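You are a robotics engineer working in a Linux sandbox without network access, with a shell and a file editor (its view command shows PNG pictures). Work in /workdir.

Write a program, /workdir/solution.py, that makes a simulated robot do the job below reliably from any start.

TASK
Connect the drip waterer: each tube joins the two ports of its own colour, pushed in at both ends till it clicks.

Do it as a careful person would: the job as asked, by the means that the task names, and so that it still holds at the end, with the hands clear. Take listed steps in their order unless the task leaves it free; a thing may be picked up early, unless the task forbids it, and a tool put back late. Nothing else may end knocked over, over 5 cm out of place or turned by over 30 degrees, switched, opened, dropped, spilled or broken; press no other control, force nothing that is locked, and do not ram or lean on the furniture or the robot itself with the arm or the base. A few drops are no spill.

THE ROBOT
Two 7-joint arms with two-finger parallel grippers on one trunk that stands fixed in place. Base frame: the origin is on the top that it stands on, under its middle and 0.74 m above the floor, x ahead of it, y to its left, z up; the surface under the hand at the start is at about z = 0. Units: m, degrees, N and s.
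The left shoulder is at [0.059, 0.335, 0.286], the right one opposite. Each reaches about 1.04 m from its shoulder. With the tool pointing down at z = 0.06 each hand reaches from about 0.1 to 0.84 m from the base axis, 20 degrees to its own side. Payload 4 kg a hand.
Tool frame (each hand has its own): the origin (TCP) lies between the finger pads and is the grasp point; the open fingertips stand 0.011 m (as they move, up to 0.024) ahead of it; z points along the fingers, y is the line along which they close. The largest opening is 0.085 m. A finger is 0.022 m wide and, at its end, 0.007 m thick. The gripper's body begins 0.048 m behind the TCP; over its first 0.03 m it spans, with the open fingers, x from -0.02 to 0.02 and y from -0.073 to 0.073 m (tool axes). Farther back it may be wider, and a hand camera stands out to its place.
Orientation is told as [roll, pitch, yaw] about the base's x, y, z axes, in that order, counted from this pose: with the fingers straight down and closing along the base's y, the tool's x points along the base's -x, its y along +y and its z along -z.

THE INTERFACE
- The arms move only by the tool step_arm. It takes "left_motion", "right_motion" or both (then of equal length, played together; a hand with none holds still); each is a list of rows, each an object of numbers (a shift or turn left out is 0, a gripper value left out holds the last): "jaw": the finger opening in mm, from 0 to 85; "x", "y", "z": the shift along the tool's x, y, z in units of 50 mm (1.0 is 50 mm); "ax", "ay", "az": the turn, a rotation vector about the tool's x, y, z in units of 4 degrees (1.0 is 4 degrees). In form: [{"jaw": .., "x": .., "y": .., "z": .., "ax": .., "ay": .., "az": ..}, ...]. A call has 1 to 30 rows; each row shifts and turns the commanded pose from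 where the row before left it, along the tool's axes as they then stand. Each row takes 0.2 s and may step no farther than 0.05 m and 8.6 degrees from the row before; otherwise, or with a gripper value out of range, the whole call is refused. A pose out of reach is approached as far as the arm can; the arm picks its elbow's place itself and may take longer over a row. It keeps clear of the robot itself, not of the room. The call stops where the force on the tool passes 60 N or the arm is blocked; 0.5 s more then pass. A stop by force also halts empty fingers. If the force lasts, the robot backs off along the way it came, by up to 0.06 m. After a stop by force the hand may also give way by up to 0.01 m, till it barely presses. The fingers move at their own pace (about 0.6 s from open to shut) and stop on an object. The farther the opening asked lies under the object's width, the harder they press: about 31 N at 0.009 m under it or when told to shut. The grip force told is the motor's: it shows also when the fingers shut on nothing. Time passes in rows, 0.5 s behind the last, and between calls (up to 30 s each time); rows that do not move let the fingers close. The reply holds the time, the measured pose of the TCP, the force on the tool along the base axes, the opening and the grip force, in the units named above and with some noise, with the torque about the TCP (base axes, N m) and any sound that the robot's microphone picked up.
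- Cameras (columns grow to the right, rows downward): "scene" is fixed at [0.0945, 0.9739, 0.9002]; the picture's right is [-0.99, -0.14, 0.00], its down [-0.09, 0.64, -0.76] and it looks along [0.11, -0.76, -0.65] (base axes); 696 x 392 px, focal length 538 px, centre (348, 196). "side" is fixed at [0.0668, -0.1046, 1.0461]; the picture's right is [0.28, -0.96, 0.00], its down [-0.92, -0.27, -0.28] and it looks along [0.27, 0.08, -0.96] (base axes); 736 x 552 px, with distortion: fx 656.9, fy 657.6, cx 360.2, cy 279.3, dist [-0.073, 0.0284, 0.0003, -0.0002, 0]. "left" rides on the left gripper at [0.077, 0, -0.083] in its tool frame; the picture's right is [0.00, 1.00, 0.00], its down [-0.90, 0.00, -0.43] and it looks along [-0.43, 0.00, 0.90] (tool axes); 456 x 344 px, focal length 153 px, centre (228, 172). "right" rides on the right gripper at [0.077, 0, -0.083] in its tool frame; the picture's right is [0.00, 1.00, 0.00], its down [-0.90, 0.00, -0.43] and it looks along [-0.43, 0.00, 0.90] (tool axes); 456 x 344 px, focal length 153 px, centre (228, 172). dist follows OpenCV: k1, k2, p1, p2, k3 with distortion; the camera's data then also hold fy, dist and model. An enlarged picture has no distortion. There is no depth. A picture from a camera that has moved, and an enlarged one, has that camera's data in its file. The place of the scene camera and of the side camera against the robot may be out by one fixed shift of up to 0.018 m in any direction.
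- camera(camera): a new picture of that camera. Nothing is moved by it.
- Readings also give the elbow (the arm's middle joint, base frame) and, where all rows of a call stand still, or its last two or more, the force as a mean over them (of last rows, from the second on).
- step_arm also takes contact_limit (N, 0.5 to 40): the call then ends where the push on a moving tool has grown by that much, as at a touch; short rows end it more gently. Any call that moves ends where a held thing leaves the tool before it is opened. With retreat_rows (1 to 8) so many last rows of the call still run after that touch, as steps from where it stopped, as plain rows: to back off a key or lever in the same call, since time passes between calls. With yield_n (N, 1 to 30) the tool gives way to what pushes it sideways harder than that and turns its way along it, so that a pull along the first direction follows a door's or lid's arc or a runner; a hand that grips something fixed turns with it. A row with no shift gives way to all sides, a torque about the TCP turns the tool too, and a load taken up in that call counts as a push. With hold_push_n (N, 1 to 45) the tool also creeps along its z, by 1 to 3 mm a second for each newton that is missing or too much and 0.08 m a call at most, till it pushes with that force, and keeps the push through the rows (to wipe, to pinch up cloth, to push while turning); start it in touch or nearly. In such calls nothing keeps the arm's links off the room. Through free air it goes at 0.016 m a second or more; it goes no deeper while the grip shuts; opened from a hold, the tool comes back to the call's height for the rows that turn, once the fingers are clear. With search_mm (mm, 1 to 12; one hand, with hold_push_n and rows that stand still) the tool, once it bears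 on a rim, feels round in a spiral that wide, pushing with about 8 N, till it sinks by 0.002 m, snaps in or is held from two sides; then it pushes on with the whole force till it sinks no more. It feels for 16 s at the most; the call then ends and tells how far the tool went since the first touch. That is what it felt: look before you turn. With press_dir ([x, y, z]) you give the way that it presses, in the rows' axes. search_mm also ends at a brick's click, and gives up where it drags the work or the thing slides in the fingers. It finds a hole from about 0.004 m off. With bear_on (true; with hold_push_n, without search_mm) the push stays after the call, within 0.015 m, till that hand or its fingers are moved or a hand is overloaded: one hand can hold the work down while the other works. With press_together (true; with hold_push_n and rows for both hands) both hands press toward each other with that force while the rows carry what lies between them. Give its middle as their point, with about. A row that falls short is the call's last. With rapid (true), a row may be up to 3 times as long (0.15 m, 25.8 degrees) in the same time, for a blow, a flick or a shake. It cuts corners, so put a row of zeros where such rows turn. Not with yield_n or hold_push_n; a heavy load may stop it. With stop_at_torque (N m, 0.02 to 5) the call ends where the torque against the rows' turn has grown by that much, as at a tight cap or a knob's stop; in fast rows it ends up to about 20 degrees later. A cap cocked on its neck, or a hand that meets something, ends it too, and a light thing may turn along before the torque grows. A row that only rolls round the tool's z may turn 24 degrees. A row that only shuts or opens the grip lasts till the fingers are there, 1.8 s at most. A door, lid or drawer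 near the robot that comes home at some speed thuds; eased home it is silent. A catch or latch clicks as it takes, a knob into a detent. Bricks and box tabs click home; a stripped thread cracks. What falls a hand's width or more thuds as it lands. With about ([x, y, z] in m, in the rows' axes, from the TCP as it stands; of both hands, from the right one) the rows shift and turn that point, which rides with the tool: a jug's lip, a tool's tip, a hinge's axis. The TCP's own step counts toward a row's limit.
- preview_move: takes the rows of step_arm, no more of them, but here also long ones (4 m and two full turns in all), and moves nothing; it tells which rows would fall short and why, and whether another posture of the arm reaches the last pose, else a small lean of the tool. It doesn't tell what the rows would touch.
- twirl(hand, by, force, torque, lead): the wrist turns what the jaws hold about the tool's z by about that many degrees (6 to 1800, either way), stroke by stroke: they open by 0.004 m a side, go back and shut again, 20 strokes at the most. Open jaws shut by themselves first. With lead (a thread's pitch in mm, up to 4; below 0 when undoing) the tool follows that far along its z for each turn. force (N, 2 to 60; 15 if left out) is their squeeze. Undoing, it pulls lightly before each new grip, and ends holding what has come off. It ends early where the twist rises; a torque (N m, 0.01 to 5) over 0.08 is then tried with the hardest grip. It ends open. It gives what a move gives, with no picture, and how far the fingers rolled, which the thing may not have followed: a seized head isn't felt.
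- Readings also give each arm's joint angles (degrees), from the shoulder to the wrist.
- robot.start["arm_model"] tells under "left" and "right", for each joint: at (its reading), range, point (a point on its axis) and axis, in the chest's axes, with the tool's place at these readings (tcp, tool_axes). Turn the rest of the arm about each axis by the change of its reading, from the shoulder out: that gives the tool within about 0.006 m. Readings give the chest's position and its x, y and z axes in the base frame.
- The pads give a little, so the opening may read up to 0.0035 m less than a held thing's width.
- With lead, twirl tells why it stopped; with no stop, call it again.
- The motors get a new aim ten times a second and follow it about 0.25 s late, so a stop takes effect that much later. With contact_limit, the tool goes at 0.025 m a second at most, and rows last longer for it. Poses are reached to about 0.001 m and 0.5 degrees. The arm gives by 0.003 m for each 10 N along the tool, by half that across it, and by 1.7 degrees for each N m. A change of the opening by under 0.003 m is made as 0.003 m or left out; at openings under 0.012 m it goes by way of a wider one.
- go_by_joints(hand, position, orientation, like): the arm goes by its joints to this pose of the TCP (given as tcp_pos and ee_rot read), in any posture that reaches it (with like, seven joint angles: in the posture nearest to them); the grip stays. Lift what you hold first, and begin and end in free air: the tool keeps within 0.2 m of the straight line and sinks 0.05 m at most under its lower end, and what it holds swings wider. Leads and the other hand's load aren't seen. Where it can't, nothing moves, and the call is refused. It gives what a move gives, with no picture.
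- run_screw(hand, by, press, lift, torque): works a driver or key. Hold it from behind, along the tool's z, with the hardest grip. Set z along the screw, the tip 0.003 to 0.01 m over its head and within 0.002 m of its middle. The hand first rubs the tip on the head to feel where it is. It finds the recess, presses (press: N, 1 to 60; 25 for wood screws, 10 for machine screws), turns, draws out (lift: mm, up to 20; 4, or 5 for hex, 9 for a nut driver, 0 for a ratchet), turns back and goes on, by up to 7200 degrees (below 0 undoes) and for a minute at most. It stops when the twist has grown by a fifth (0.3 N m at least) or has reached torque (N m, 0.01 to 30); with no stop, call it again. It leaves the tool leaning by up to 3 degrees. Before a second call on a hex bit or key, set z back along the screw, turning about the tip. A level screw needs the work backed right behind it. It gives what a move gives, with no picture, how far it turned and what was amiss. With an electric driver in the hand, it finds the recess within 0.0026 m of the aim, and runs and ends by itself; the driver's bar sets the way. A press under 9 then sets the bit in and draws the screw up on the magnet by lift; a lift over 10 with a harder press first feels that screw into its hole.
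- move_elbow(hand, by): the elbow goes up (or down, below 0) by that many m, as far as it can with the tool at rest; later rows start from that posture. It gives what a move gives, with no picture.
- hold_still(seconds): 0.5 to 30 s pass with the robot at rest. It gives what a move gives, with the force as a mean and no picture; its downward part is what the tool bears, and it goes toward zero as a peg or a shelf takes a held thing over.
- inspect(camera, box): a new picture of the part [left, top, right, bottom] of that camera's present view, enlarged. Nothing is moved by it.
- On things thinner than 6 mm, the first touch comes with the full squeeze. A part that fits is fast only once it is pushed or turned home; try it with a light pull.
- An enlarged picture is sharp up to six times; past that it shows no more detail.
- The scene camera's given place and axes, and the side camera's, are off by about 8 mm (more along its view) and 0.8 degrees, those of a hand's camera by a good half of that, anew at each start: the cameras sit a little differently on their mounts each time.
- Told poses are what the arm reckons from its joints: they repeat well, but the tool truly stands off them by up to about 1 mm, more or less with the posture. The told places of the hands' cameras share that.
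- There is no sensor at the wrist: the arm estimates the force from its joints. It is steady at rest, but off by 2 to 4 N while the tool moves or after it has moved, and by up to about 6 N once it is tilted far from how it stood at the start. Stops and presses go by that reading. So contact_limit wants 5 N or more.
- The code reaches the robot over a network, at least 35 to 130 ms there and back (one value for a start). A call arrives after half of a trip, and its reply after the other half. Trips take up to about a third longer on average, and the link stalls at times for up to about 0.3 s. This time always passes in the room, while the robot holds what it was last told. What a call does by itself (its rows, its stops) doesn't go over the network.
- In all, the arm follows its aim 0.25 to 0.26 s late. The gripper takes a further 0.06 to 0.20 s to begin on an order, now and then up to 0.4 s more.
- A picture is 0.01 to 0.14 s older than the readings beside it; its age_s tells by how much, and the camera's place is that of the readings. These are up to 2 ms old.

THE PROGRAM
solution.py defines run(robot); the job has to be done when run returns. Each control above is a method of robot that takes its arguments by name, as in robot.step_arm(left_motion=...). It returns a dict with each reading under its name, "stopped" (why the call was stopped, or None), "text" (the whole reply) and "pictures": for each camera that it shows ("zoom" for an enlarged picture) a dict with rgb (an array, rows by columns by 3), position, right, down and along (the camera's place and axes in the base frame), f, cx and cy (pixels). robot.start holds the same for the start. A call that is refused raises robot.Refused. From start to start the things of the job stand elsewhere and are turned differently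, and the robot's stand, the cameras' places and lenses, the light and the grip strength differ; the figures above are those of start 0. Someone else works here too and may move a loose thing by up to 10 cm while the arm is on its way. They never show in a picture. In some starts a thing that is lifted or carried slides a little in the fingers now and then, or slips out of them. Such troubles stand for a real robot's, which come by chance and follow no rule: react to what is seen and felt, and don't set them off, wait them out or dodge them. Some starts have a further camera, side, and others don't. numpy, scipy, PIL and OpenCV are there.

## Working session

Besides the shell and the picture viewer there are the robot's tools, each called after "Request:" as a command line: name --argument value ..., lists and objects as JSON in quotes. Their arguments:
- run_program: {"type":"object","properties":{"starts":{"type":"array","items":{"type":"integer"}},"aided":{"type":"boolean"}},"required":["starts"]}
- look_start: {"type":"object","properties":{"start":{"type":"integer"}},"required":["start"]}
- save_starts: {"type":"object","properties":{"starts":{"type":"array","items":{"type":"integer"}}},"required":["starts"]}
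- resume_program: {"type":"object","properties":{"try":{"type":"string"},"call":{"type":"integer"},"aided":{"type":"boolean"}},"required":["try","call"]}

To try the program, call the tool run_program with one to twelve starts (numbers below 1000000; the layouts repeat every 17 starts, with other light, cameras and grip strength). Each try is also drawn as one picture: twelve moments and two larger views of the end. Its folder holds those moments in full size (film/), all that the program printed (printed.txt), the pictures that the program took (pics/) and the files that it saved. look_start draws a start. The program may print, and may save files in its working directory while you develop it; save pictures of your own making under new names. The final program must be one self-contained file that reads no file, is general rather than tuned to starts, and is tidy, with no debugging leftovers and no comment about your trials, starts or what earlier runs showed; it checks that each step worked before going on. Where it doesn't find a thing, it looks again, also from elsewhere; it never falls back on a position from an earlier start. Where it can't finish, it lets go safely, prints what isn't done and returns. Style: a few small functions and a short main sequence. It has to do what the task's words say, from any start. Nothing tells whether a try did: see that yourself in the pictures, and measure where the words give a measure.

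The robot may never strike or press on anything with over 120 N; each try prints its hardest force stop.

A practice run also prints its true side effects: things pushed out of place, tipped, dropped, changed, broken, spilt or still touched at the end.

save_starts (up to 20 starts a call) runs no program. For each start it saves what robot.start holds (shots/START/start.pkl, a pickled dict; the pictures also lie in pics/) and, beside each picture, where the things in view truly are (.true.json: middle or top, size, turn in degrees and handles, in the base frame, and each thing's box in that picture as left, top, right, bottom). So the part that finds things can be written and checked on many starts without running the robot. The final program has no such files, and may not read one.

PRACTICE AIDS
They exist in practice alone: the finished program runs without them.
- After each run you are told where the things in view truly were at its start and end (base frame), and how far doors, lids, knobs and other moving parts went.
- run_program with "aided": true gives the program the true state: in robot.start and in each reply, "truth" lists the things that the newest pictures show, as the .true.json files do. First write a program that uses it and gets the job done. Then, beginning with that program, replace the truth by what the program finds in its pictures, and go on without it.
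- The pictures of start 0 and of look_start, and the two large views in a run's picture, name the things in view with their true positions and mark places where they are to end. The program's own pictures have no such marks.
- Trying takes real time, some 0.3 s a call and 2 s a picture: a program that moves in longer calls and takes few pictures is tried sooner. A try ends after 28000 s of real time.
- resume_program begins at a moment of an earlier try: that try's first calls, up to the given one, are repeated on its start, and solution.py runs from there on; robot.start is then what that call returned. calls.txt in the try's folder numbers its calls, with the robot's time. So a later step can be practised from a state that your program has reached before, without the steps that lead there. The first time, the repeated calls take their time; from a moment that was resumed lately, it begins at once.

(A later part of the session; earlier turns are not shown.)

```bash
cd /workdir; cat p3.py
```

```text
# ---------------------------------------------------------------- the job

LOOKOUTS = [(0.28, 0.0, 0.38), (0.42, 0.14, 0.38), (0.42, -0.14, 0.38)]
# The work area has a wall on its right, and low things stand about on its left.
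WORK_HALF_WIDTH, CLUTTER_HEIGHT = 0.462, 0.09
TRAVEL_HEIGHT, CARRY_HEIGHT, STAND_OFF = 0.21, 0.105, 0.026
TUBE_JAW, LOOSE_JAW, COUPLER_JAW, RIM_JAW, WIDE_JAW = 13, 18, 22, 24, 50
RADII = {COUPLER_JAW: COUPLER_RADIUS, TUBE_JAW: TUBE_RADIUS}
TILTS, MOST_TILT, MOST_STEPS = (10, 16, 22, 28), 30, 40
# How far back from a planter's face its rim is taken, and at what tilt.
RIM_GRIPS = [(0.023, 7), (0.025, 10), (0.022, 4), (0.026, 14)]

Plan = namedtuple("Plan", "cost lean")
NO_PLAN = Plan(np.inf, None)
# How a hand takes something from the table: floor is the height of what lies under its fingertips.
Grasp = namedtuple("Grasp", "arm point lean jaw floor")


def cheapest(plans):
    return min(plans, key=lambda plan: plan.cost, default=NO_PLAN)


class Table:
    """What is known of the things on the table, and what a hand can do among them."""

    def __init__(self, arms):
        self.arms, self.stations = arms, make_stations()
        self.pump = self.stations[0]
        self.view, self.ends, self.hanging, self.awkward, self.bold = None, [], [], [], False

    def open_ports(self, colours=HUES):
        return [(station, colour) for colour in colours for station in self.stations if colour in station.open_ports()]

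    def other(self, arm):
        return self.arms[arm is self.arms[0]]

    def partner(self, station, colour):
        return next(other for other in self.stations if colour in other.ports and other is not station)

    def hands_for(self, station, colour):
        """Both arms, the better first: the left one serves the left one of a tube's ports, which leaves the tube in a plain bow."""
        on_left, swap = station.pose[1] > self.partner(station, colour).pose[1], station.failures[colour] % 4 >= 2
        return self.arms if on_left != swap else self.arms[::-1]

    def urgency(self, colour):
        """Sorts the tubes: troublesome ones last, half-done ones first, then those that the others would be plugged in over."""
        ports = self.open_ports([colour])
        lane = np.mean([end.centre[0] for end in self.ends if end.colour == colour] or 0)
        return sum(station.failures[colour] for station, _ in ports) // 3, len(ports), min(self.pump.pose[0] - lane, 0.09)

    def tasks(self, colour, arm):
        """The loose ends of a tube, each with the station that it belongs in; first the one that suits this arm."""
        stations = sorted((s for s, _ in self.open_ports([colour])), key=lambda s: s.pose[1])
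        ends = sorted((e for e in self.ends if e.colour == colour), key=lambda e: e.centre[1] + 0.1 * heading(e.yaw)[1])
        if len(ends) == 1 and ends[0].yaw > 0:
            stations = stations[-1:]
        return sorted(zip(ends, stations), key=lambda task: self.hands_for(task[1], colour)[0] is not arm)

    def gap(self, points, skip=None):
        """The least distance from points to the stations and to the sides of the work area."""
        left = np.maximum(WORK_HALF_WIDTH - points[:, 1], points[:, 2] - CLUTTER_HEIGHT).min()
        return min([left, WORK_HALF_WIDTH + points[:, 1].min()] + [s.gap(points) for s in self.stations if s is not skip and s.pose is not None])

    def trouble(self, arm, places, lean, skip=None):
        """How awkward these places are for a hand at this lean: 0 is at ease, over 1 will not do."""
        axes = attitude(*lean)
        tight = (0.02 - min(self.gap(HAND @ axes.T + place, skip) for place in places)) / 0.016
        tight = max(0, tight, (0.27 - np.linalg.norm(places[0] - 0.31 * axes[:, 2] - self.other(arm).shoulder)) / 0.05)
        return tight if tight > 1 else max([tight] + [arm.posture(place, lean)[1] for place in places])

    def easiest(self, arm, options, skip=None):
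        """The best plan among (penalty, places, lean) options."""
        best = NO_PLAN
        for penalty, places, lean in sorted(options, key=lambda option: option[0]):
            if penalty < best.cost and (trouble := self.trouble(arm, places, lean, skip)) <= 1:
                best = cheapest([best, Plan(penalty + trouble, lean)])
        return best

    def plan_push(self, arm, station, colour, tilt):
        """How a hand at this tilt can bring a coupler up to a port and push it home."""
        yaw, options = station.pose[2], []
        seat = station.port(colour) - (COUPLER_HALF + 0.002) * heading(yaw)
        if tilt < station.least_tilt or self.gap(seat - np.outer([0.03, 0.045, 0.06], heading(yaw)), station) < 0.008:
            return NO_PLAN
        for roll in (0, 8, -8, 16, -16, 24, -24):
            place = seat - 0.022 * attitude(yaw, tilt, roll)[:, 2]
            options.append((abs(roll) / 50, [place, place - STAND_OFF * heading(yaw)], (yaw, tilt, roll)))
        return self.easiest(arm, options, station)

    def plan_grip(self, arm, point, yaw, jaw, floor):
        """How a hand can take a coupler or a tube just to move it."""
        tilts, rolls = ((10, 0, 20, -10), (0, 8, -8, 15, -15)) if jaw == COUPLER_JAW and not floor else ((0, 10, -10), (0,))
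        leans = [(arm.natural(yaw), tilt, roll) for tilt in tilts for roll in rolls]
        return self.easiest(arm, [(abs(lean[1] - tilts[0]) / 40 + abs(lean[2]) / 20, [grip_place(point, lean, jaw, floor)], lean) for lean in leans])

    def push_costs(self, arm, station, colour):
        """The tilts at which a hand can serve a port, with what each costs."""
        costs = {tilt: self.plan_push(arm, station, colour, tilt).cost + abs(tilt - 16) / 60 for tilt in TILTS}
        return {tilt: cost for tilt, cost in costs.items() if cost < np.inf}

    def taker(self, station, colour):
        """The better of the arms that can serve a port, with its push costs; (None, None) if neither can."""
        takers = ((arm, self.push_costs(arm, station, colour)) for arm in self.hands_for(station, colour))
        return next((taker for taker in takers if taker[1]), (None, None))

    def plan_pick(self, arm, end, push_costs):
        """How a hand can take a coupler so that it can then plug it in, without turning the long way round."""
        if abs(arm.natural(end.yaw)) > 200:
            return NO_PLAN
        leans = [(arm.natural(end.yaw), tilt, roll) for tilt in push_costs for roll in (0, 8, -8)]
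        return self.easiest(arm, [(push_costs[lean[1]] + abs(lean[2]) / 20, [grip_place(end.centre, lean, COUPLER_JAW)], lean) for lean in leans])

    def misses_at(self, point):
        return sum(np.linalg.norm(point - spot) < 0.008 for spot in self.awkward)

    def others(self, colour):
        return tube_map(self.view, [other for other in HUES if other != colour])

    def bows(self):
        """Where the tubes lie that are plugged in at both ends."""
        return tube_map(self.view, [colour for colour in HUES if not self.open_ports([colour])])

    def is_free(self, point, yaw, colour, jaw):
        """Whether the fingers have room on both sides of a coupler or tube here, and have not failed here before."""
        return not self.misses_at(point) and not crowded(self.view, self.others(colour), point, yaw, RADII[jaw], jaw)

    def crossings(self, end):
        """Where an end's tube runs under a bow, as (point, yaw), from the coupler back."""
        bows = self.bows()
        return [(point, yaw) for point, yaw in trace(self.view, end)
                if crosses(self.view, bows, point - 0.005 * heading(yaw), point + 0.005 * heading(yaw))]

    def snag(self, end, station):
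        """The last crossing under a bow that this end would be wound round on the way to its port, or None."""
        port = station.port(end.colour) - 0.04 * heading(station.pose[2])
        if not self.bold and crosses(self.view, self.bows(), end.centre, port):
            return next((point for point, yaw in self.crossings(end)[::-1] if (port - point) @ heading(yaw) < 0), None)
        return None

    def handholds(self, end, partner, snag):
        """Where an end can be taken, as (point, yaw, jaw, floor): by its coupler, if need be above a tube beside it, or by its tube."""
        body = COUPLER_HALF * heading(end.yaw)
        covered = crosses(self.view, self.others(end.colour), end.centre - body, end.centre + body, 2 * COUPLER_RADIUS + TUBE_RADIUS)
        if snag is None and self.misses_at(end.centre) < 2 and not covered:
            yield end.centre, end.yaw, COUPLER_JAW, 0 if self.is_free(end.centre, end.yaw, end.colour, COUPLER_JAW) else 1.7 * TUBE_RADIUS
        for point, yaw in itertools.islice(trace(self.view, end), 1, None):
            behind_snag = snag is None or np.linalg.norm(point - end.centre) > np.linalg.norm(snag - end.centre) + 0.02
            near_plug = end.colour in partner.joined and np.linalg.norm(point - partner.port(end.colour)) < 0.14
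            in_sight = self.view.sample(self.view.tint(end.colour), point + np.outer([-0.008, 0, 0.008], heading(yaw))).min() > 0.25
            if behind_snag and in_sight and not near_plug and self.is_free(point, yaw, end.colour, TUBE_JAW):
                yield point, yaw, TUBE_JAW, 0

    def plan_shift(self, end, station):
        """A way to move an end to where it is easy to take: (grasp, resting place), or None.

        A tube that runs under a bow is not carried over one, and a snagged end is drawn out backwards.
        """
        def is_allowed(spot):
            return ((snag is None or np.linalg.norm(spot - snag) > np.linalg.norm(point - end.centre) + 0.05)
                    and not (fenced and crosses(self.view, bows, point, spot)))

        taker, _ = self.taker(station, end.colour)
        snag, bows, fenced = self.snag(end, station), self.bows(), self.crossings(end) and not self.bold
        for point, yaw, jaw, floor in self.handholds(end, self.partner(station, end.colour), snag) if taker else ():
            options = []
            for arm, turn in itertools.product(self.arms, (0, 180)):
                cost, lean = self.plan_grip(arm, point, yaw + turn, jaw, floor)
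                if lean:
                    keeps_hold = arm is taker and turn == 0 and jaw == COUPLER_JAW
                    options.append((cost + 3 * max(0, -arm.side * point[1]) - keeps_hold, Grasp(arm, point, lean, jaw, floor)))
            for _, grasp in sorted(options, key=lambda option: option[0])[:3]:
                if rest := self.resting_place(grasp, end, station, is_allowed):
                    return grasp, rest
        return None

    def resting_place(self, grasp, end, station, is_allowed=lambda spot: True):
        """Where an end that is held with this grasp can be laid down so that it is easy to take: (end, place, lean), or None."""
        others, partner = self.others(end.colour), self.partner(station, end.colour)
        anchor, behind = partner.port(end.colour), (grasp.point - end.centre) * [1, 1, 0]
        tether = np.linalg.norm([end.centre - anchor, station.port(end.colour) - anchor], axis=1).max() if end.colour in partner.joined else 1
        leash = max(np.linalg.norm(grasp.point - anchor), tether - np.linalg.norm(behind))
        patch, options = lattice(np.arange(-0.07, 0.04, 0.003), np.arange(-0.03, 0.031, 0.003), [0]), []
        for centre in lattice(np.arange(0.22, 0.41, 0.02), np.arange(-0.3, 0.31, 0.02), [COUPLER_RADIUS]):
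            distance = np.linalg.norm((centre - end.centre)[:2])
            if 0.03 < distance < 0.3 and np.linalg.norm(centre - anchor) < tether and self.gap(centre[None]) > 0.06:
                for turn in range(-90, 91, 30):
                    spot = centre + behind @ frame(turn)
                    if np.linalg.norm(spot - anchor) < leash and is_allowed(spot):
                        crowding = self.view.sample(others, centre + patch @ frame(end.yaw + turn)).mean()
                        options.append((distance + abs(turn) / 900 + abs(centre[0] - 0.34) / 2 + abs(centre[1]) / 4 + 3 * crowding, turn, centre))
        taker, costs = self.taker(station, end.colour)
        for _, turn, centre in sorted(options, key=lambda option: option[0])[:200 if taker else 0]:
            laid, lean = End(end.colour, centre, end.yaw + turn), (grasp.lean[0] + turn, np.clip(grasp.lean[1], -10, 28), 0)
            place = grip_place(centre + behind @ frame(turn), lean, COUPLER_JAW, grasp.floor)
            if (not crowded(self.view, others, centre, laid.yaw, COUPLER_RADIUS, COUPLER_JAW + 8) and self.trouble(grasp.arm, [place], lean) < 0.9
                    and self.plan_pick(taker, laid, costs).cost < min(costs.values()) + 0.9):
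                log("   rest at", centre[:2], round(laid.yaw), round(_, 2))  #D
                return laid, place, lean
        return None

    def roomier_poses(self, planter):
        """For each small turn of a planter, the place within a little way of its home that leaves a hand most room at its ports."""
        def merit(pose):
            hands = [(HAND - [0, 0, 0.022]) @ attitude(pose[2], 12, roll).T for roll in (0, -12 * outward)]
            room = min(max(self.gap(hand + planter.port(colour, pose) - back * heading(pose[2]), planter) for hand in hands)
                       for colour in planter.open_ports() for back in (0.02, 0.046))
            return min(room, 0.025) - np.linalg.norm(planter.at([0.065, 0, 0], pose) - middle) / 10

        def is_clear(pose):
            return (planter.at(outline, pose)[:, 0].max() < farthest
                    and all(self.gap(planter.at(outline, p), planter) > 0.003 for p in np.linspace(planter.pose, pose, 6)[1:]))

        outline = np.array([p for p in lattice(np.linspace(0, 0.13, 14), np.linspace(-0.08, 0.08, 17), [0.03]) if p[0] in (0, 0.13) or abs(p[1]) == 0.08])
        farthest = max(s.at(lattice(*zip(*s.boxes()[0])))[:, 0].max() for s in self.stations) + 0.016
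        outward, middle = np.sign(planter.pose[1]), planter.at([0.065, 0, 0], planter.home)
        for yaw in planter.home[2] - outward * np.arange(0, 25, 4):
            poses = [np.r_[(middle + way * heading(outward * bearing) - 0.065 * heading(yaw))[:2], yaw]
                     for way in (0.02, 0.03, 0.042) for bearing in range(70, 141, 10)]
            yield from sorted(filter(is_clear, poses), key=merit)[-1:]

    def service_cost(self, station, pose):
        """What the most awkward open port of a station would cost the hand that serves it, were the station at this pose."""
        now, station.pose = station.pose, pose
        costs = [min(np.mean([self.plan_push(arm, station, colour, tilt).cost for tilt in TILTS[:2]]) + 0.6 * rank
                     for rank, arm in enumerate(self.hands_for(station, colour))) for colour in station.open_ports()]
        station.pose = now
        return max(costs, default=0)

    def plan_nudge(self, planter):
        """How a hand can slide a hemmed-in planter to where its ports can be served: (arm, start, goal), or None.
< truncated lines 233-351 >
...0.065 * UP, lean)
        arm.rest()

    def pick(self, grasp, end):
        """Look closely at an end and take it from the table; returns how its coupler sits in the fingers, if that is what they hold."""
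        arm, point, lean, jaw, floor = grasp
        self.table.awkward.append(point)
        self.hover(arm, grip_place(point, lean, jaw, floor), lean)
        view = arm.look(point, 5)
        if jaw == TUBE_JAW:
            return arm.grip(grip_place(centre_on_tube(view, end.colour, point, lean[0]), lean, jaw), lean, jaw, 2 * TUBE_RADIUS)
        near, match = fit_coupler(view, end.colour, point)
        turn = (near.yaw - end.yaw + 180) % 360 - 180
        log("   close", (near.centre - end.centre)[:2] * 1000, round(turn, 1), round(match, 2))  #D
        if match < (0.6 if floor else 0.75) or abs(turn) > 20 or np.linalg.norm(near.centre - point) > 0.012:
            raise Setback("the coupler does not lie as it seemed to")
        hold = self.clasp(arm, near.centre, (lean[0] + turn, *lean[1:]), jaw, floor)
        self.table.awkward.pop()
        return hold

    def clasp(self, arm, centre, lean, jaw, floor=0.0):
        """Grip a coupler just behind its middle; returns how it sits in the fingers."""
        arm.grip(grip_place(centre - 0.002 * heading(lean[0]), lean, jaw, floor), lean, jaw, 2 * COUPLER_RADIUS)
        return Hold(arm.axes.T @ (centre - arm.place) * [1, 0, 1], lean[1])

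    def regrip(self, arm, end, lean):
        """Take a firm grip on a coupler that has just been set down, keeping it between the loosened fingers so that it can't spring away."""
        arm.jaw(LOOSE_JAW)
        arm.glide(grip_place(end.centre, arm.lean, LOOSE_JAW), contact_limit=8)
        arm.rest(0.5)
        likely = end.centre + 0.005 * heading(end.yaw)
        near, match = fit_coupler(arm.look(likely, 4), end.colour, likely)
        ahead, aside, _ = frame(end.yaw) @ (near.centre - end.centre)
        log("   caged", round(ahead * 1000, 1), round(aside * 1000, 1), round((near.yaw - end.yaw + 180) % 360 - 180), round(match, 2))  #D
        if match < 0.6 or abs(ahead) > 0.014 or abs(aside) > 0.005:
            raise Setback("the coupler has got away from between the fingers")
        return self.clasp(arm, end.centre + ahead * heading(end.yaw), lean, LOOSE_JAW)

    def check_hold(self, arm, hold):
        hold, match = sight_hold(arm.look(arm.place + arm.axes @ hold.offset, 6), arm.place, arm.axes, hold)
        if match < 0.4:
            raise Setback("the coupler is not seen in the fingers")
        return hold

    def secure(self, arm, hold):
        """See how a coupler that is still on the table sits in the fingers, and take it again if it is askew or too far along."""
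        centre, axis = arm.place + arm.axes @ hold.offset, heading(arm.lean[0])
        view = arm.look(centre, 6)
        seen, match = sight_hold(view, arm.place, arm.axes, hold)
        ahead = (view.onto(view.project(arm.place + arm.axes @ seen.offset), centre, UP) - centre) @ axis
        if match > 0.58 and abs(ahead) < 0.004:
            return seen
        log("   again", round(ahead * 1000, 1), round(match, 2))  #D
        return self.check_hold(arm, self.clasp(arm, centre + np.clip(ahead, -0.009, 0.009) * axis, arm.lean, LOOSE_JAW))

    def carry(self, arm, place, lean):
        """Lift what the hand holds and bring it to carrying height over a place, round the stations."""
        width = arm.opening
        if arm.glide(arm.place * [1, 1, 0] + CARRY_HEIGHT * UP, contact_limit=15)["stopped"]:
            raise Setback("the tube is caught or has slipped out")
        start, goal = np.r_[arm.place, arm.lean], np.r_[place[:2], CARRY_HEIGHT, lean]

        def margin(route):
            poses = np.vstack([np.linspace(a, b, 8) for a, b in zip(route, route[1:])])[2:-2]
            return min(0.02, min(self.table.gap(pose[:3] + HAND @ attitude(*pose[3:]).T) for pose in poses))

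        routes = [[start, goal]] + [[start, start + (goal - start) * share + [-back, 0, up, 0, 0, 0], goal]
                                    for back, up, share in itertools.product((0.04, 0.08, 0.12), (0, 0.05), (0.5, 0.8, 0.2))]
        route = max(routes, key=margin)
        if margin(route) < 0.02 or len(route) > 2: log("   route", len(route), round(margin(route), 3))  #D
        for pose in route[1:]:
            arm.fly(pose[:3], pose[3:], 0.1)
            if arm.opening < width - 0.002:
                raise Setback("it slipped out of the fingers")

    def stand_off(self, arm, hold, station, colour):
        """The place and lean at which a hand holds its coupler level, or nearly, a little way before a port."""
        for off in 0, -3, 3, -6, 6:
            tilt = np.clip(hold.tilt + off, station.least_tilt, MOST_TILT)
            if abs(tilt - hold.tilt) < 6.5 and (lean := self.table.plan_push(arm, station, colour, tilt).lean):
                return station.port(colour) - (STAND_OFF + COUPLER_HALF) * heading(lean[0]) - attitude(*lean) @ hold.offset - 0.001 * UP, lean
        raise Setback("the coupler sits askew in the fingers")

    def line_up(self, arm, hold, station, colour):
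        """Go to the stand-off, and again if the coupler has turned in the fingers; returns how it then sits in them."""
        for _ in range(3):
            if arm.glide(*self.stand_off(arm, hold, station, colour), contact_limit=10)["stopped"]:
                raise Setback("the hand was stopped in front of the port")
            arm.rest()
            before, hold = hold, self.check_hold(arm, hold)
            if abs(hold.tilt - before.tilt) < 4:
                return hold
        raise Setback("the coupler keeps turning in the fingers")

    def press(self, arm, seat, ahead):
        """Push the held coupler straight on, a little past its seat; if its stem meets the rim, feel for the socket."""
        arm.glide(seat - 0.005 * ahead, pace=0.001, contact_limit=8)
        short = (seat - arm.place) @ ahead
        log("   in", np.round(frame(arm.lean[0]) @ (arm.place - seat) * 1000, 1), arm.force, "RIM" * int(short > STEM_LENGTH - 0.002))  #D
        if short > STEM_LENGTH - 0.002:
            arm.step([{}] * 3, hold_push_n=18, search_mm=5, press_dir=(arm.axes.T @ ahead).tolist())
            return
        beyond = arm.place + (short + 0.005) * ahead
        if not arm.glide(beyond, pace=0.0015, contact_limit=24)["stopped"]:
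            log("   full", np.round(frame(arm.lean[0]) @ (arm.place - seat) * 1000, 1), arm.force)  #D
            arm.glide(arm.place - (beyond - arm.place) @ ahead * ahead)

    def push_home(self, arm, hold, station, colour):
        """Push the held coupler into the port before it; tells whether it clicked and bore a light pull, and draws it out if not."""
        lean, ahead, clicks = arm.lean, heading(arm.lean[0]), arm.clicks
        port = sight_socket(arm.look(station.port(colour), 6), colour, station.port(colour), lean[0], lean[2])
        if port is None:
            raise Setback(f"the {colour} port is not where it was")
        seat = port - COUPLER_HALF * ahead - attitude(*lean) @ hold.offset
        arm.glide(seat - (STEM_LENGTH + 0.005) * ahead, lean)
        arm.rest(0.5)
        arm.glide(seat - (STEM_LENGTH + 0.002) * ahead, lean)
        self.press(arm, seat, ahead)
        log("   pushed", np.round(frame(lean[0]) @ (arm.place - seat) * 1000, 1), arm.force, "snap" if arm.clicks > clicks else None)  #D
        if arm.opening < 0.01:
            raise Setback(f"the {colour} coupler slipped out of the fingers")
        home = arm.place
        arm.glide(home - 0.004 * ahead)
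        log("   pulled", round((home - arm.place) @ ahead * 1000, 1), round(arm.force @ ahead, 1))  #D
        if arm.clicks > clicks and (home - arm.place) @ ahead < 0.002:
            return True
        arm.look(arm.place + arm.axes @ hold.offset, 6)  #D
        arm.glide(seat - STAND_OFF * ahead, pace=0.002, contact_limit=12)
        return False

    def plug(self, arm, hold, station, colour):
        self.carry(arm, *self.stand_off(arm, hold, station, colour))
        for _ in range(2):
            hold = self.line_up(arm, hold, station, colour)
            if self.push_home(arm, hold, station, colour):
                station.joined.add(colour)
                return
        raise Setback(f"the {colour} coupler did not click home")

    def lay_down(self, arm, place, lean):
        self.carry(arm, place, lean)
        arm.glide(place, lean, contact_limit=8)

    def let_go(self):
        """Open the fingers, widely where there is room, and lift the hand clear."""
        arm = self.arm
        if arm.place[2] < TRAVEL_HEIGHT - 0.02:
            roomy = self.table.gap(arm.place + HAND @ arm.axes.T) > 0.022
            arm.jaw(max(WIDE_JAW if roomy else COUPLER_JAW, min(85, arm.opening * 1000 + 6)))
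            arm.glide(arm.place - 0.02 * arm.axes[:, 2])
            arm.glide(arm.place + 0.045 * UP)
            arm.fly(arm.place * [1, 1, 0] + TRAVEL_HEIGHT * UP, arm.lean)

    # Whole steps

    def connect(self, arm, hold, station, colour):
        """Plug in the coupler that a hand has just taken, or else lay it down again."""
        origin = None, arm.place, arm.lean
        try:
            self.plug(arm, self.secure(arm, hold), station, colour)
        except Setback as setback:
            log("   trouble:", setback)  #D
            station.failures[colour] += 1
            if arm.opening > 0.01:
                held = End(colour, arm.place + arm.axes @ hold.offset, arm.lean[0])
                rest = self.table.resting_place(Grasp(arm, held.centre, arm.lean, COUPLER_JAW, 0), held, station)
                self.lay_down(arm, *(rest or origin)[1:])
            raise

    def shift(self, end, station, grasp, rest):
        """Move an end that can't be plugged in from where it lies. If it can, the hand then takes a new grip before the end springs away."""
        log("shift", end.colour, end.centre[:2], round(end.yaw), grasp.arm.name, grasp.point[:2], np.round(grasp.lean), grasp.jaw, grasp.floor)  #D
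        arm, (laid, place, lean) = grasp.arm, rest
        station.failures[end.colour] += 0.5
        hold = self.pick(grasp, end)
        self.lay_down(arm, place, lean)
        new = self.table.plan_pick(arm, laid, self.table.push_costs(arm, station, end.colour)).lean
        if hold and new and abs(new[0] - lean[0]) < 1:
            log("connect", laid.colour, laid.centre[:2], "to", station.name, arm.name, np.round(new), "regrip")  #D
            self.connect(arm, self.regrip(arm, laid, new), station, end.colour)

    def reseat(self, station, colour, arm, tilt):
        """Draw out a coupler that was left in its port without a click, and plug it in anew."""
        log("reseat", colour, station.name, arm.name, tilt)  #D
        station.failures[colour] += 1
        lean, ahead = self.table.plan_push(arm, station, colour, tilt).lean, heading(station.pose[2])
        centre, floor = station.port(colour) - (COUPLER_HALF + 0.004) * ahead, PORT_HEIGHT - COUPLER_RADIUS
        self.hover(arm, grip_place(centre, lean, COUPLER_JAW, floor), lean)
        hold = self.clasp(arm, centre, lean, COUPLER_JAW, floor)
        if arm.glide(arm.place - 0.02 * ahead, pace=0.001, contact_limit=15)["stopped"]:
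            raise Setback(f"the {colour} coupler did not come out of the {station.name}")
        self.plug(arm, self.check_hold(arm, hold), station, colour)

    def nudge(self, planter, arm, start, goal):
        """Take a planter by its outer rim and slide it a little way; the second move makes up for how far the arm gave."""
        planter.failures["nudge"] += 1
        self.hover(arm, *start)
        arm.grip(*start, RIM_JAW, RIM_WIDTH)
        planter.handled = True
        for _ in range(2):
            if arm.glide(*goal, pace=0.003)["stopped"]:
                raise Setback(f"the {planter.name} did not come along")
            arm.rest()
            log("   slid", (arm.place - goal[0]) * 1000, arm.force, arm.opening)  #D

    def take_step(self):
        """Advance the job; where nothing can be tried, take fewer precautions next time and look with the other hand."""
        self.idle = 0 if self.advance() else self.idle + 1
        self.table.bold = self.idle > 0
        if self.idle:
            self.table.awkward.clear()
            self.use(self.table.other(self.arm))

    def advance(self):
        """Do the next thing that brings the job nearer its end; tells whether there was any."""
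        table = self.table
        for planter in table.stations[2:]:
            if way := table.plan_nudge(planter):
                self.nudge(planter, *way)
                return True
        for station, colour in table.hanging:
            arm, costs = table.taker(station, colour)
            if arm and station.failures[colour] < 5:
                self.reseat(station, colour, arm, min(costs, key=costs.get))
                return True
        return any(self.work_on(colour) for colour in sorted(HUES, key=table.urgency))

    def work_on(self, colour):
        """Plug in an end of this tube, or else move one to where it can be taken; tells whether either could be tried."""
        table = self.table
        tasks = table.tasks(colour, self.arm)
        for choice, (end, station) in itertools.product((0, 1), tasks):
            arm = table.hands_for(station, colour)[choice]
            if table.is_free(end.centre, end.yaw, colour, COUPLER_JAW) and table.snag(end, station) is None:
                if lean := table.plan_pick(arm, end, table.push_costs(arm, station, colour)).lean:
                    log("connect", end.colour, end.centre[:2], "to", station.name, arm.name, np.round(lean))  #D
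                    self.connect(arm, self.pick(Grasp(arm, end.centre, lean, COUPLER_JAW, 0), end), station, colour)
                    return True
            log("   no plan for", end.colour, end.centre[:2], round(end.yaw), station.name, arm.name, "" if table.is_free(end.centre, end.yaw, colour, COUPLER_JAW) else "crowded", table.snag(end, station))  #D
        for end, station in tasks:
            if way := table.plan_shift(end, station):
                self.shift(end, station, *way)
                return True
        return False


@contextmanager
def setbacks_told(robot):
    try:
        yield
    except (Setback, robot.Refused) as setback:
        print("Setback:", setback)


def run(robot):
    job = Job(robot)
    for _ in range(MOST_STEPS):
        with setbacks_told(robot):
            job.let_go()
            job.look_over()
            if not job.table.open_ports() or job.idle > 2:
                break
            job.take_step()
    with setbacks_told(robot):
        job.let_go()
        job.arm.park()
    print(" " * 3100)  #D
    missing = [f"the {colour} tube is not plugged into the {station.name}" for station, colour in job.table.open_ports()]
    print(f"Not done: {'; '.join(missing)}." if missing else "Every tube has clicked home at both ends.")
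```

```bash
cd /workdir; sed -n 230,353p p3.py
```

```text
    def plan_nudge(self, planter):
        """How a hand can slide a hemmed-in planter to where its ports can be served: (arm, start, goal), or None.

        It takes the front end of the outer rim and leans away from the leaves, differently at each try.
        """
        if planter.failures["nudge"] == len(RIM_GRIPS) or self.service_cost(planter, planter.pose) < 1.6:
            return None
        arm, (depth, tilt) = self.arms[int(planter.pose[1] < 0)], RIM_GRIPS[planter.failures["nudge"]]
        rim = [depth, arm.side * RIM_OFFSET, SOIL_HEIGHT]
        options = [(self.service_cost(planter, pose) + abs(abs(pose[2] - planter.home[2]) - 14) / 50, pose) for pose in self.roomier_poses(planter)]
        log("   nudge options", [(round(p[2]), round(c, 2)) for c, p in options])  #D
        for cost, pose in sorted(options, key=lambda option: option[0]):
            for turn, sign in (0, 1), (180, -1):
                leans = [(arm.natural(p[2] + turn), sign * tilt, 0) for p in (planter.pose, pose)]
                way = [(grip_place(planter.at(rim, p), lean, RIM_JAW, SOIL_HEIGHT - 0.001), lean) for p, lean in zip((planter.pose, pose), leans)]
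                if cost < np.inf and all(self.trouble(arm, [place], lean, planter) <= 1 for place, lean in way):
                    log("   nudge from", planter.pose, "to", pose, np.round(leans[0]))  #D
                    self.goal = pose  #D
                    return arm, *way
        return None


class Job:
    """The steps that change the table. One arm works while the other is parked."""

    def __init__(self, robot):
        self.arm, self.idle = Arm(robot, "left"), 0
        self.table = Table([self.arm, Arm(robot, "right")])

    # Looking

    def use(self, arm):
        if arm is not self.arm:
            self.arm.park()
        self.arm = arm
        if not arm.calibrated:
            self.calibrate(arm)

    def look_over(self):
        if self.table.pump.pose is None:
            self.find_pump()
        self.use(self.arm)
        self.survey()

    def overlook(self, lookout):
        self.arm.fly(lookout, [0, 12, 0], 0.2)
        self.arm.rest()
        return self.arm.panorama()

    def find_pump(self):
        self.table.arms[1].park()
        for lookout in LOOKOUTS:
            pose, colours = locate(self.overlook(lookout), self.table.pump)
            if len(colours) >= 3:
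                self.table.pump.pose = pose
                return
        raise Setback("the pump was not found")

    def calibrate(self, arm):
        """Measure how the camera sits on the hand, from the pump's rings and from the fingers themselves."""
        pump, views = self.table.pump, []
        middle = pump.at([0, 0, PORT_HEIGHT])
        arm.fly(middle + [-0.16, 0, 0.22], [0, 15, 0], 0.2)
        arm.jaw(15)
        tips = arm.place + arm.axes @ [0.011, 0, 0.012]
        fingers = arm.look(tips, 6)
        arm.jaw(85)
        for yaw, tilt, back, up in (0, 15, 0.12, 0.14), (-30, 15, 0.11, 0.11), (0, 0, 0.07, 0.12), (30, 15, 0.11, 0.11), (0, 35, 0.08, 0.07):
            yaw += pump.pose[2]
            arm.fly(middle - back * heading(yaw) + up * UP, [yaw, tilt, 0])
            arm.rest(0.8)
            views.append(arm.look(middle, 2.4))
        arm.fly(middle + [-0.12, 0, 0.2], [0, 15, 0])
        arm.mount, pump.pose = fit_mount(views, pump, (fingers, tips))
        arm.calibrated = True

    def survey(self):
        """Find the open ports and the loose couplers, looking from further places while any is missing."""
        table, seen, found = self.table, set(), []
        for lookout in LOOKOUTS:
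            view = self.overlook(lookout)
            if lookout is LOOKOUTS[0]:
                table.view = view
                table.hanging = [(s, c) for s, c in table.open_ports() if s.failures[c] and plug_cover(view, s, c) > 0.7]
            for station in table.stations:
                for colour in [colour for colour in station.joined if shows_open(view, station, colour)]:
                    print(f"The {colour} tube has come out of the {station.name}.")
                    station.joined.remove(colour)
            for station in table.stations:
                pose, colours = locate(view, station)
                if colours and station not in seen:
                    seen.add(station)
                    station.update(pose, colours)
                if station.pose is not None:
                    view.blank(station)
            found += [fit for colour in HUES if table.open_ports([colour]) for fit in spot_couplers(view, colour)]
            if self.keep_ends(found, 0.72) and all(station in seen for station, _ in table.open_ports()):
                return
        log("   weak survey", [s.name for s in seen], [(e.colour, e.centre[:2], round(e.yaw), round(m, 2)) for e, m in found if 0.5 < m < 0.75])  #D
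        self.keep_ends(found, 0.55)
        if any(station.pose is None for station in table.stations):
            self.use(table.other(self.arm))
            raise Setback("a planter or the canister was not found")

    def keep_ends(self, found, least):
        """Take the best matches as the loose ends, one for each open port; tells whether there are enough."""
        ends = self.table.ends = []
        for end, match in sorted(found, key=lambda fit: -fit[1]):
            known = [other for other in ends if other.colour == end.colour]
            if (match > least and len(known) < len(self.table.open_ports([end.colour]))
                    and all(np.linalg.norm(other.centre - end.centre) > 0.02 for other in known)):
                ends.append(end)
        return len(ends) == len(self.table.open_ports())

    # Handling

    def hover(self, arm, place, lean):
        self.use(arm)
        arm.fly(place * [1, 1, 0] + TRAVEL_HEIGHT * UP, lean, 0.2)
        arm.jaw(40)
        arm.fly(place + 0.065 * UP, lean)
        arm.rest()
```

```bash
cd /workdir; cat p2.py; cat dbg.py; cat lg.sh; cat sm.sh
```

```text
# ---------------------------------------------------------------- moving

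# How far out each elbow is at ease, and how far it may go: there is a wall on the right.
ELBOW_ROOM = {"left": (0.40, 0.62), "right": (0.355, 0.39)}


def hand_outline():
    """Points on the outside of a slightly open gripper and of its camera, in tool axes."""
    depth, half_x, half_y = np.array([(-0.2, 0.05, 0.05), (-0.10, 0.045, 0.05), (-0.078, 0.045, 0.067), (-0.075, 0.02, 0.067),
                                      (-0.067, 0.02, 0.067), (-0.027, 0.02, 0.042), (-0.013, 0.013, 0.028),
                                      (0.012, 0.011, 0.025), (0.024, 0.011, 0.018)]).T
    border = [p for p in lattice(np.linspace(-1, 1, 3), np.linspace(-1, 1, 9)) if np.abs(p).max() == 1]
    gripper = [(a * np.interp(z, depth, half_x), b * np.interp(z, depth, half_y), z) for z in np.arange(0.024, -0.2, -0.008) for a, b in border]
    return np.vstack([gripper, lattice(np.linspace(0.05, 0.11, 5), np.linspace(-0.03, 0.03, 5), [-0.11, -0.065])])


HAND = hand_outline()


def grip_place(point, lean, jaw, floor=0.0):
    """Where the TCP goes for the fingertips to straddle a point and all but touch what lies under it."""
    axes = attitude(*lean)
    tips = lattice([-0.011, 0.011], np.array([-1, 1]) * (jaw / 2000 + 0.007), [0.024]) @ axes.T
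    return point + axes[:, 2] * (floor + 0.001 - tips[:, 2].min() - point[2]) / axes[2, 2]


class Arm:
    """One arm with its hand and camera."""

    def __init__(self, robot, name):
        self.robot, self.name, self.side = robot, name, 1 if name == "left" else -1
        self.model = {key: np.array(value) for key, value in robot.start["arm_model"][name].items()}
        self.chest = np.array(robot.start["chest position"])
        self.shoulder = self.chest + self.model["point"][1]
        self.mount, self.calibrated, self.clicks = np.zeros(6), False, 0
        self.gains = white_balance(robot.start["pictures"][name]["rgb"])
        self.read(robot.start)
        self.lean = np.array([robot.start[name + "_ee_rot"][2], 0.0, 0.0])

    def read(self, reply):
        self.place = np.array(reply[self.name + "_tcp_pos"])
        self.axes = Rotation.from_euler("xyz", reply[self.name + "_ee_rot"], degrees=True).as_matrix() @ FINGERS_DOWN
        self.joints = np.array(reply[self.name + "_joint angles"])
        self.force = np.array(reply[self.name + "_force"])
        self.opening = reply[self.name + "_opening"]
        self.clicks += "snap" in str(reply.get("heard"))
        if (reply.get("stopped") or reply.get("heard") not in (None, "snap")) and "sank and bears" not in str(reply.get("stopped")): log("     >", str(reply.get("stopped"))[:80], reply.get("heard"), self.place, self.force, reply["time"])  #D
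        return reply

    def natural(self, yaw):
        """The same heading, counted the way round that this wrist can turn."""
        return self.side * ((self.side * yaw + 45) % 360 - 45)

    def forward(self, joints):
        """The tool's place and axes, and the elbow's place, at these joint angles."""
        model, turn, shift = self.model, np.eye(3), self.chest
        turns = Rotation.from_rotvec(model["axis"] * (joints - model["at"])[:, None], degrees=True).as_matrix()
        for k, (point, own) in enumerate(zip(model["point"], turns)):
            if k == 3:
                elbow = turn @ point + shift
            shift, turn = shift + turn @ (point - own @ point), turn @ own
        return turn @ model["tcp"] + shift, turn @ model["tool_axes"].T, elbow

    def strain(self, q, elbow):
        """How near a posture comes to each of its bounds: 0 is at ease, 1 is as far as it should go."""
        ease, limit = ELBOW_ROOM[self.name]
        outward = (elbow[1] * self.side - ease) / (limit - ease)
        return np.maximum(0, [(45 - q[5]) / 22, (q[5] - 95) / 16, (abs(q[6]) - 135) / 25, (q[3] - 130) / 11, outward])

    def posture(self, place, lean):
        """Joint angles for a pose, with the elbow in and the wrist well bent, and their strain."""
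        axes = attitude(*lean)

        def cost(q):
            p, a, elbow = self.forward(q)
            strain = self.strain(q, elbow)
            return np.r_[(p - place) * 1000, (a - axes).ravel() * 80, strain * 0.3, max(strain[-1] - 1, 0) * 100, (q[2] + 15) * 0.003]

        low, high = (self.model["range"] + [3, -3]).T
        low[2], high[2], low[5] = -70, 20, 15
        wrist = place - 0.31 * axes[:, 2] - self.shoulder
        bearing = np.degrees(np.arctan2(wrist[1], wrist[0]))
        seed = np.clip([-self.side * bearing - 13, 30, -15, 100, 20, 60, 177 - self.side * (lean[0] - bearing)], low + 1, high - 1)
        fit = least_squares(cost, seed, bounds=(low, high), x_scale=10.0, xtol=1e-4, ftol=1e-4, max_nfev=80)
        return fit.x, np.abs(fit.fun[:12]).max() + self.strain(fit.x, self.forward(fit.x)[2]).max()

    def fly(self, place, lean, stride=0.13):
        """Go through free air along a straight line, in short hops between chosen postures."""
        start, goal = np.r_[self.place, self.lean], np.r_[place, lean]
        count = int(max(np.linalg.norm((goal - start)[:3]) / stride, np.abs(goal - start)[3:].max() / 50)) + 1
        for aim in np.linspace(start, goal, count + 1)[1:]:
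            joints, strain = self.posture(aim[:3], aim[3:])
            reached, axes, _ = self.forward(joints)
            angles = Rotation.from_matrix(axes @ FINGERS_DOWN).as_euler("xyz", degrees=True)
            if strain > 1.2: log("     fly", self.name, aim, "strain %.2f" % strain, joints.round())  #D
            try:
                reply = self.robot.go_by_joints(hand=self.name, position=reached.tolist(), orientation=angles.tolist(), like=joints.tolist())
            except self.robot.Refused as refusal:
                raise Setback(f"the {self.name} arm found no way: {refusal}")
            self.lean = aim[3:]
            if self.read(reply)["stopped"]:
                raise Setback(f"the {self.name} arm was stopped: {reply['stopped']}")

    def glide(self, place, lean=None, pace=0.02, **options):
        """Move the tool in a straight line, by at most pace a row, turning it to a lean if one is given."""
        turn = np.zeros(3)
        if lean is not None:
            self.lean, turn = np.array(lean, float), Rotation.from_matrix(self.axes.T @ attitude(*lean)).as_rotvec()
        shift, rows = place - self.place, []
        count = min(30, int(max(np.linalg.norm(shift) / pace, np.degrees(np.linalg.norm(turn)) / 6)) + 1)
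        for k in range(count):
            axes = self.axes @ Rotation.from_rotvec(turn * k / count).as_matrix()
            rows.append(dict(zip(("x", "y", "z", "ax", "ay", "az"), (np.r_[axes.T @ shift / 0.05, np.degrees(turn) / 4] / count).tolist())))
        return self.step(rows, **options)

    def step(self, rows, **options):
        return self.read(self.robot.step_arm(**{self.name + "_motion": rows}, **options))

    def jaw(self, millimetres):
        return self.step([{"jaw": millimetres}, {}])

    def grip(self, place, lean, jaw, width):
        """Come down along the fingers to a place and shut them there on something of this width."""
        self.jaw(jaw)
        above = [place - 0.02 * attitude(*lean)[:, 2]] if self.place[2] > place[2] + 0.03 else []
        for aim in above + [place]:
            self.glide(aim, lean, pace=0.004, contact_limit=8)
            self.rest(0.5)
            miss = self.place - aim  #D
            if np.linalg.norm(self.place - aim) > 0.0035:
                log("   down", miss * 1000, self.force)  #D
                raise Setback("the fingers met something on their way down")
        if self.jaw(0)["stopped"]:
            raise Setback("the fingers met something as they shut")
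        log("   grip", self.opening, np.round(miss * 1000, 1), self.force)  #D
        if not width - 0.0035 < self.opening < width + 0.0022:
            raise Setback(f"the fingers shut to {self.opening * 1000:.1f} mm")

    def park(self):
        self.fly([0.52, 0.36 * self.side, 0.57], [35 * self.side, 25, 0], 0.2)

    def rest(self, seconds=0.6):
        self.read(self.robot.hold_still(seconds=seconds))

    def enlarge(self, box):
        picture = self.robot.inspect(camera=self.name, box=box)["pictures"]["zoom"]
        return {**picture, "rgb": picture["rgb"].astype(np.float32) * self.gains}

    def look(self, point, zoom):
        """An enlarged view about a point in the room."""
        local = self.axes.T @ (point - self.place) - [0.077, 0, -0.083]
        depth, half = max(local @ [-0.43, 0, 0.903], 0.01), np.array([228, 172]) / zoom
        middle = np.clip([228, 172] + 153 * np.array([local[1], local @ [-0.903, 0, -0.43]]) / depth, half, [456, 344] - half)
        return View(self.enlarge([int(round(v)) for v in (*(middle - half), *(middle + half))]), self.mount)

    def panorama(self):
        """One sharp view of all that lies in front of the fingers, pieced together from enlarged pictures."""
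        whole, f, centre = np.zeros((688, 1368, 3), np.float32), 459.0, np.array([684.0, 516.0])
        for top, left in itertools.product((0, 114), (0, 152, 304)):
            tile = self.enlarge([left, top, left + 152, top + 115])
            scale = f / tile["f"]
            shift = centre - 0.5 - scale * (np.array([tile["cx"], tile["cy"]]) - 0.5)
            cv2.warpAffine(tile["rgb"], np.c_[np.eye(2) * scale, shift], whole.shape[1::-1], whole, borderMode=cv2.BORDER_TRANSPARENT)
        return View({**tile, "rgb": whole, "f": f, "cx": centre[0], "cy": centre[1]}, self.mount)
np.set_printoptions(precision=4, suppress=True, linewidth=220)  #D
def log(*a):  #D
    print(" ".join(str(x) for x in a).replace("array", "").replace("np.float64", "").replace("np.float32", ""))  #D
# compact log of a run: lg.sh <dir> [all]
if [ -z "$2" ]; then grep -v '^ *$' runs/$1/printed.txt | grep -v '^   \(close\|grip\|hold\|socket\|pulled\|mount\)' | grep -v 'pushed.*snap' | cut -c1-230; else grep -v '^ *$' runs/$1/printed.txt | cut -c1-200; fi
# short summary of the runs with this number
for d in runs/$1_*; do r=${d#runs/}; echo "== $r rim $(grep -c RIM $d/printed.txt)"; sh lg.sh $r | grep -v '^   \(in\|full\|rest\|no plan\|canister\|left pl\|right pl\|route\|slid\|nudge opt\|caged\|trouble\)\|^connect\|force on the tool changed\|fly \|^Every' | cut -c1-${2:-110}; grep SOMEONE $d/printed.txt; done
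```

```bash
cd /workdir; sh lg.sh 025_start87 all | grep -n -A8 "connect yellow" | head -150
```

```text
162:connect yellow [ 0.3764 -0.0615] to pump left [92. 16.  0.]
163-   close [-1.8873 -1.0051] -0.6 0.96
164-   grip 0.0147 [-0.4 -0.2 -0.8] [-1.6 -1.9  0.5]
165-   hold [-0.8  0.4 -0.7 -0.5 -0.2] 0.84
166-   hold [ 0.  -0.1  0.6  0.2  0.6] 0.81
167-   socket [-0.    0.5   0.25] 1.0 1.0
168-   in [-7.5 -0.2 -0.1] [-7.6  1.6  0.4] 
169-   full [ 0.3 -0.2  0.1] [-14.5   3.1   2.1]
170-   pushed [ 0.2 -0.2  0. ] [-8.6  1.9  0.4] snap
--
173:connect yellow [ 0.3796 -0.3641] to right planter right [-67.  22.  -8.]
174-   close [-1.4908 -0.6507] -1.5 0.98
175-   grip 0.0153 [-0.4  0.2 -0.7] [ 2.6  0.2 -0.6]
176-   hold [-0.1  0.3  0.2  4.3  0.5] 0.83
177-   hold [-0.7 -1.5 -0.6  4.8  0.1] 0.89
178-   socket [0. 1. 0.] 0.94 1.0
179-   in [-6.7 -0.8 -0.1] [-4.5 -2.6  0.1] 
180-   full [-2.1  0.2 -2.2] [-18.4  -2.9   2.5]
181-   pushed [-2.4  0.1 -2.5] [-4.1 -1.1 -3.4] None
--
195:connect yellow [ 0.3811 -0.1096] to right planter right [36. 16.  0.]
196-   close [-0.5998  1.5883] -7.6 0.81
197-   grip 0.0153 [-0.3 -0.2  2.4] [ 1.5 -5.   6. ]
198-   hold [ 2.5  0.4 -0.2  2.5  3.7] 0.77
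199-   again 4.1 0.77
200-     > stopped in row 2 (right hand): the force on the tool changed by as much as was a None [ 0.3749 -0.1126  0.0297] [ 0.6 -2.4  3. ] 1186.2
201-   down [-3.7806 -0.8328  2.4977] [ 2.2 -2.3  3.2]
202-   trouble: the fingers met something on their way down
203-   rest at [ 0.38 -0.14] -32 0.29
--
207:connect yellow [ 0.3871 -0.1053] to right planter left [19. 16.  0.]
208-   close [0.2006 1.9525] -4.9 0.81
209-   grip 0.0153 [-0.5 -1.5  2.8] [-1.1 -0.6  5.6]
210-   hold [ 0.9 -0.2  0.   5.2  3.7] 0.78
211-   route 3 0.02
212-   hold [ 0.4 -0.1  0.   3.6  0. ] 0.83
213-   socket [0.   3.25 1.25] 0.93 1.0
214-   in [-7.4 -0.5  0.1] [-4.9 -0.7  1. ] 
215-   full [-4.4 -1.   0.1] [-19.7   5.4   5.5]
--
268:connect yellow [ 0.3876 -0.0992] to right planter left [-0. 16.  0.]
269-   close [-3.1464 -0.4904] 2.7 0.85
270-   grip 0.0153 [-0.6 -1.5  2.7] [-1.6 -1.8  5.4]
271-   hold [1.6 1.  0.  4.  0.9] 0.76
272-   route 3 0.02
273-   hold [-0.  -0.4  0.1  5.6  0.4] 0.8
274-   socket [ 0.    1.25 -1.  ] 0.94 1.0
275-   in [-7.1 -0.8  0.4] [-5.7 -0.4  0.7] 
276-   full [-4.6 -1.3  0.2] [-18.5   5.6   5. ]
--
290:connect yellow [ 0.386  -0.0987] to right planter right [-4. 22.  0.]
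291-   close [-2.4872 -0.6677] 3.0 0.86
292-     > stopped in row 6 (right hand): the force on the tool changed by as much as was a None [ 0.3722 -0.0988  0.0302] [-0.5 -0.9  2.5] 1695.8
293-   grip 0.0153 [-1.3  0.3  2.8] [ 0.2 -2.8  3.1]
294-   hold [ 1.2 -1.7 -0.4  0.9  3. ] 0.67
295-   route 3 0.02
296-   hold [ 1.   0.4  0.   2.9 -2.8] 0.75
297-   socket [ 0.    0.75 -0.5 ] 0.84 1.0
298-     > stopped in row 7 (right hand): the force on the tool changed by as much as was a None [ 0.5281 -0.2221  0.0559] [-2.5  0.  -0.7] 1717.7
--
312:connect yellow [ 0.3832 -0.1007] to right planter right [ 4. 16.  0.]
313-   close [-1.1292  0.1832] 0.5 0.87
314-     > stopped in row 5 (right hand): the force on the tool changed by as much as was a None [ 0.3735 -0.1014  0.0303] [ 0.7 -1.   0.5] 1785.1
315-   grip 0.0147 [-1.  -0.2  3.2] [ 1.3 -3.3  2. ]
316-   hold [ 1.8  0.7 -0.1  2.9  1.2] 0.8
317-   route 3 0.02
318-   hold [-0.7  0.4  0.2  2.5  0.3] 0.86
319-   socket [-0.    1.   -1.25] 0.87 1.0
320-   in [-7.   0.1 -0.4] [-5.  -0.9  1. ] 
```

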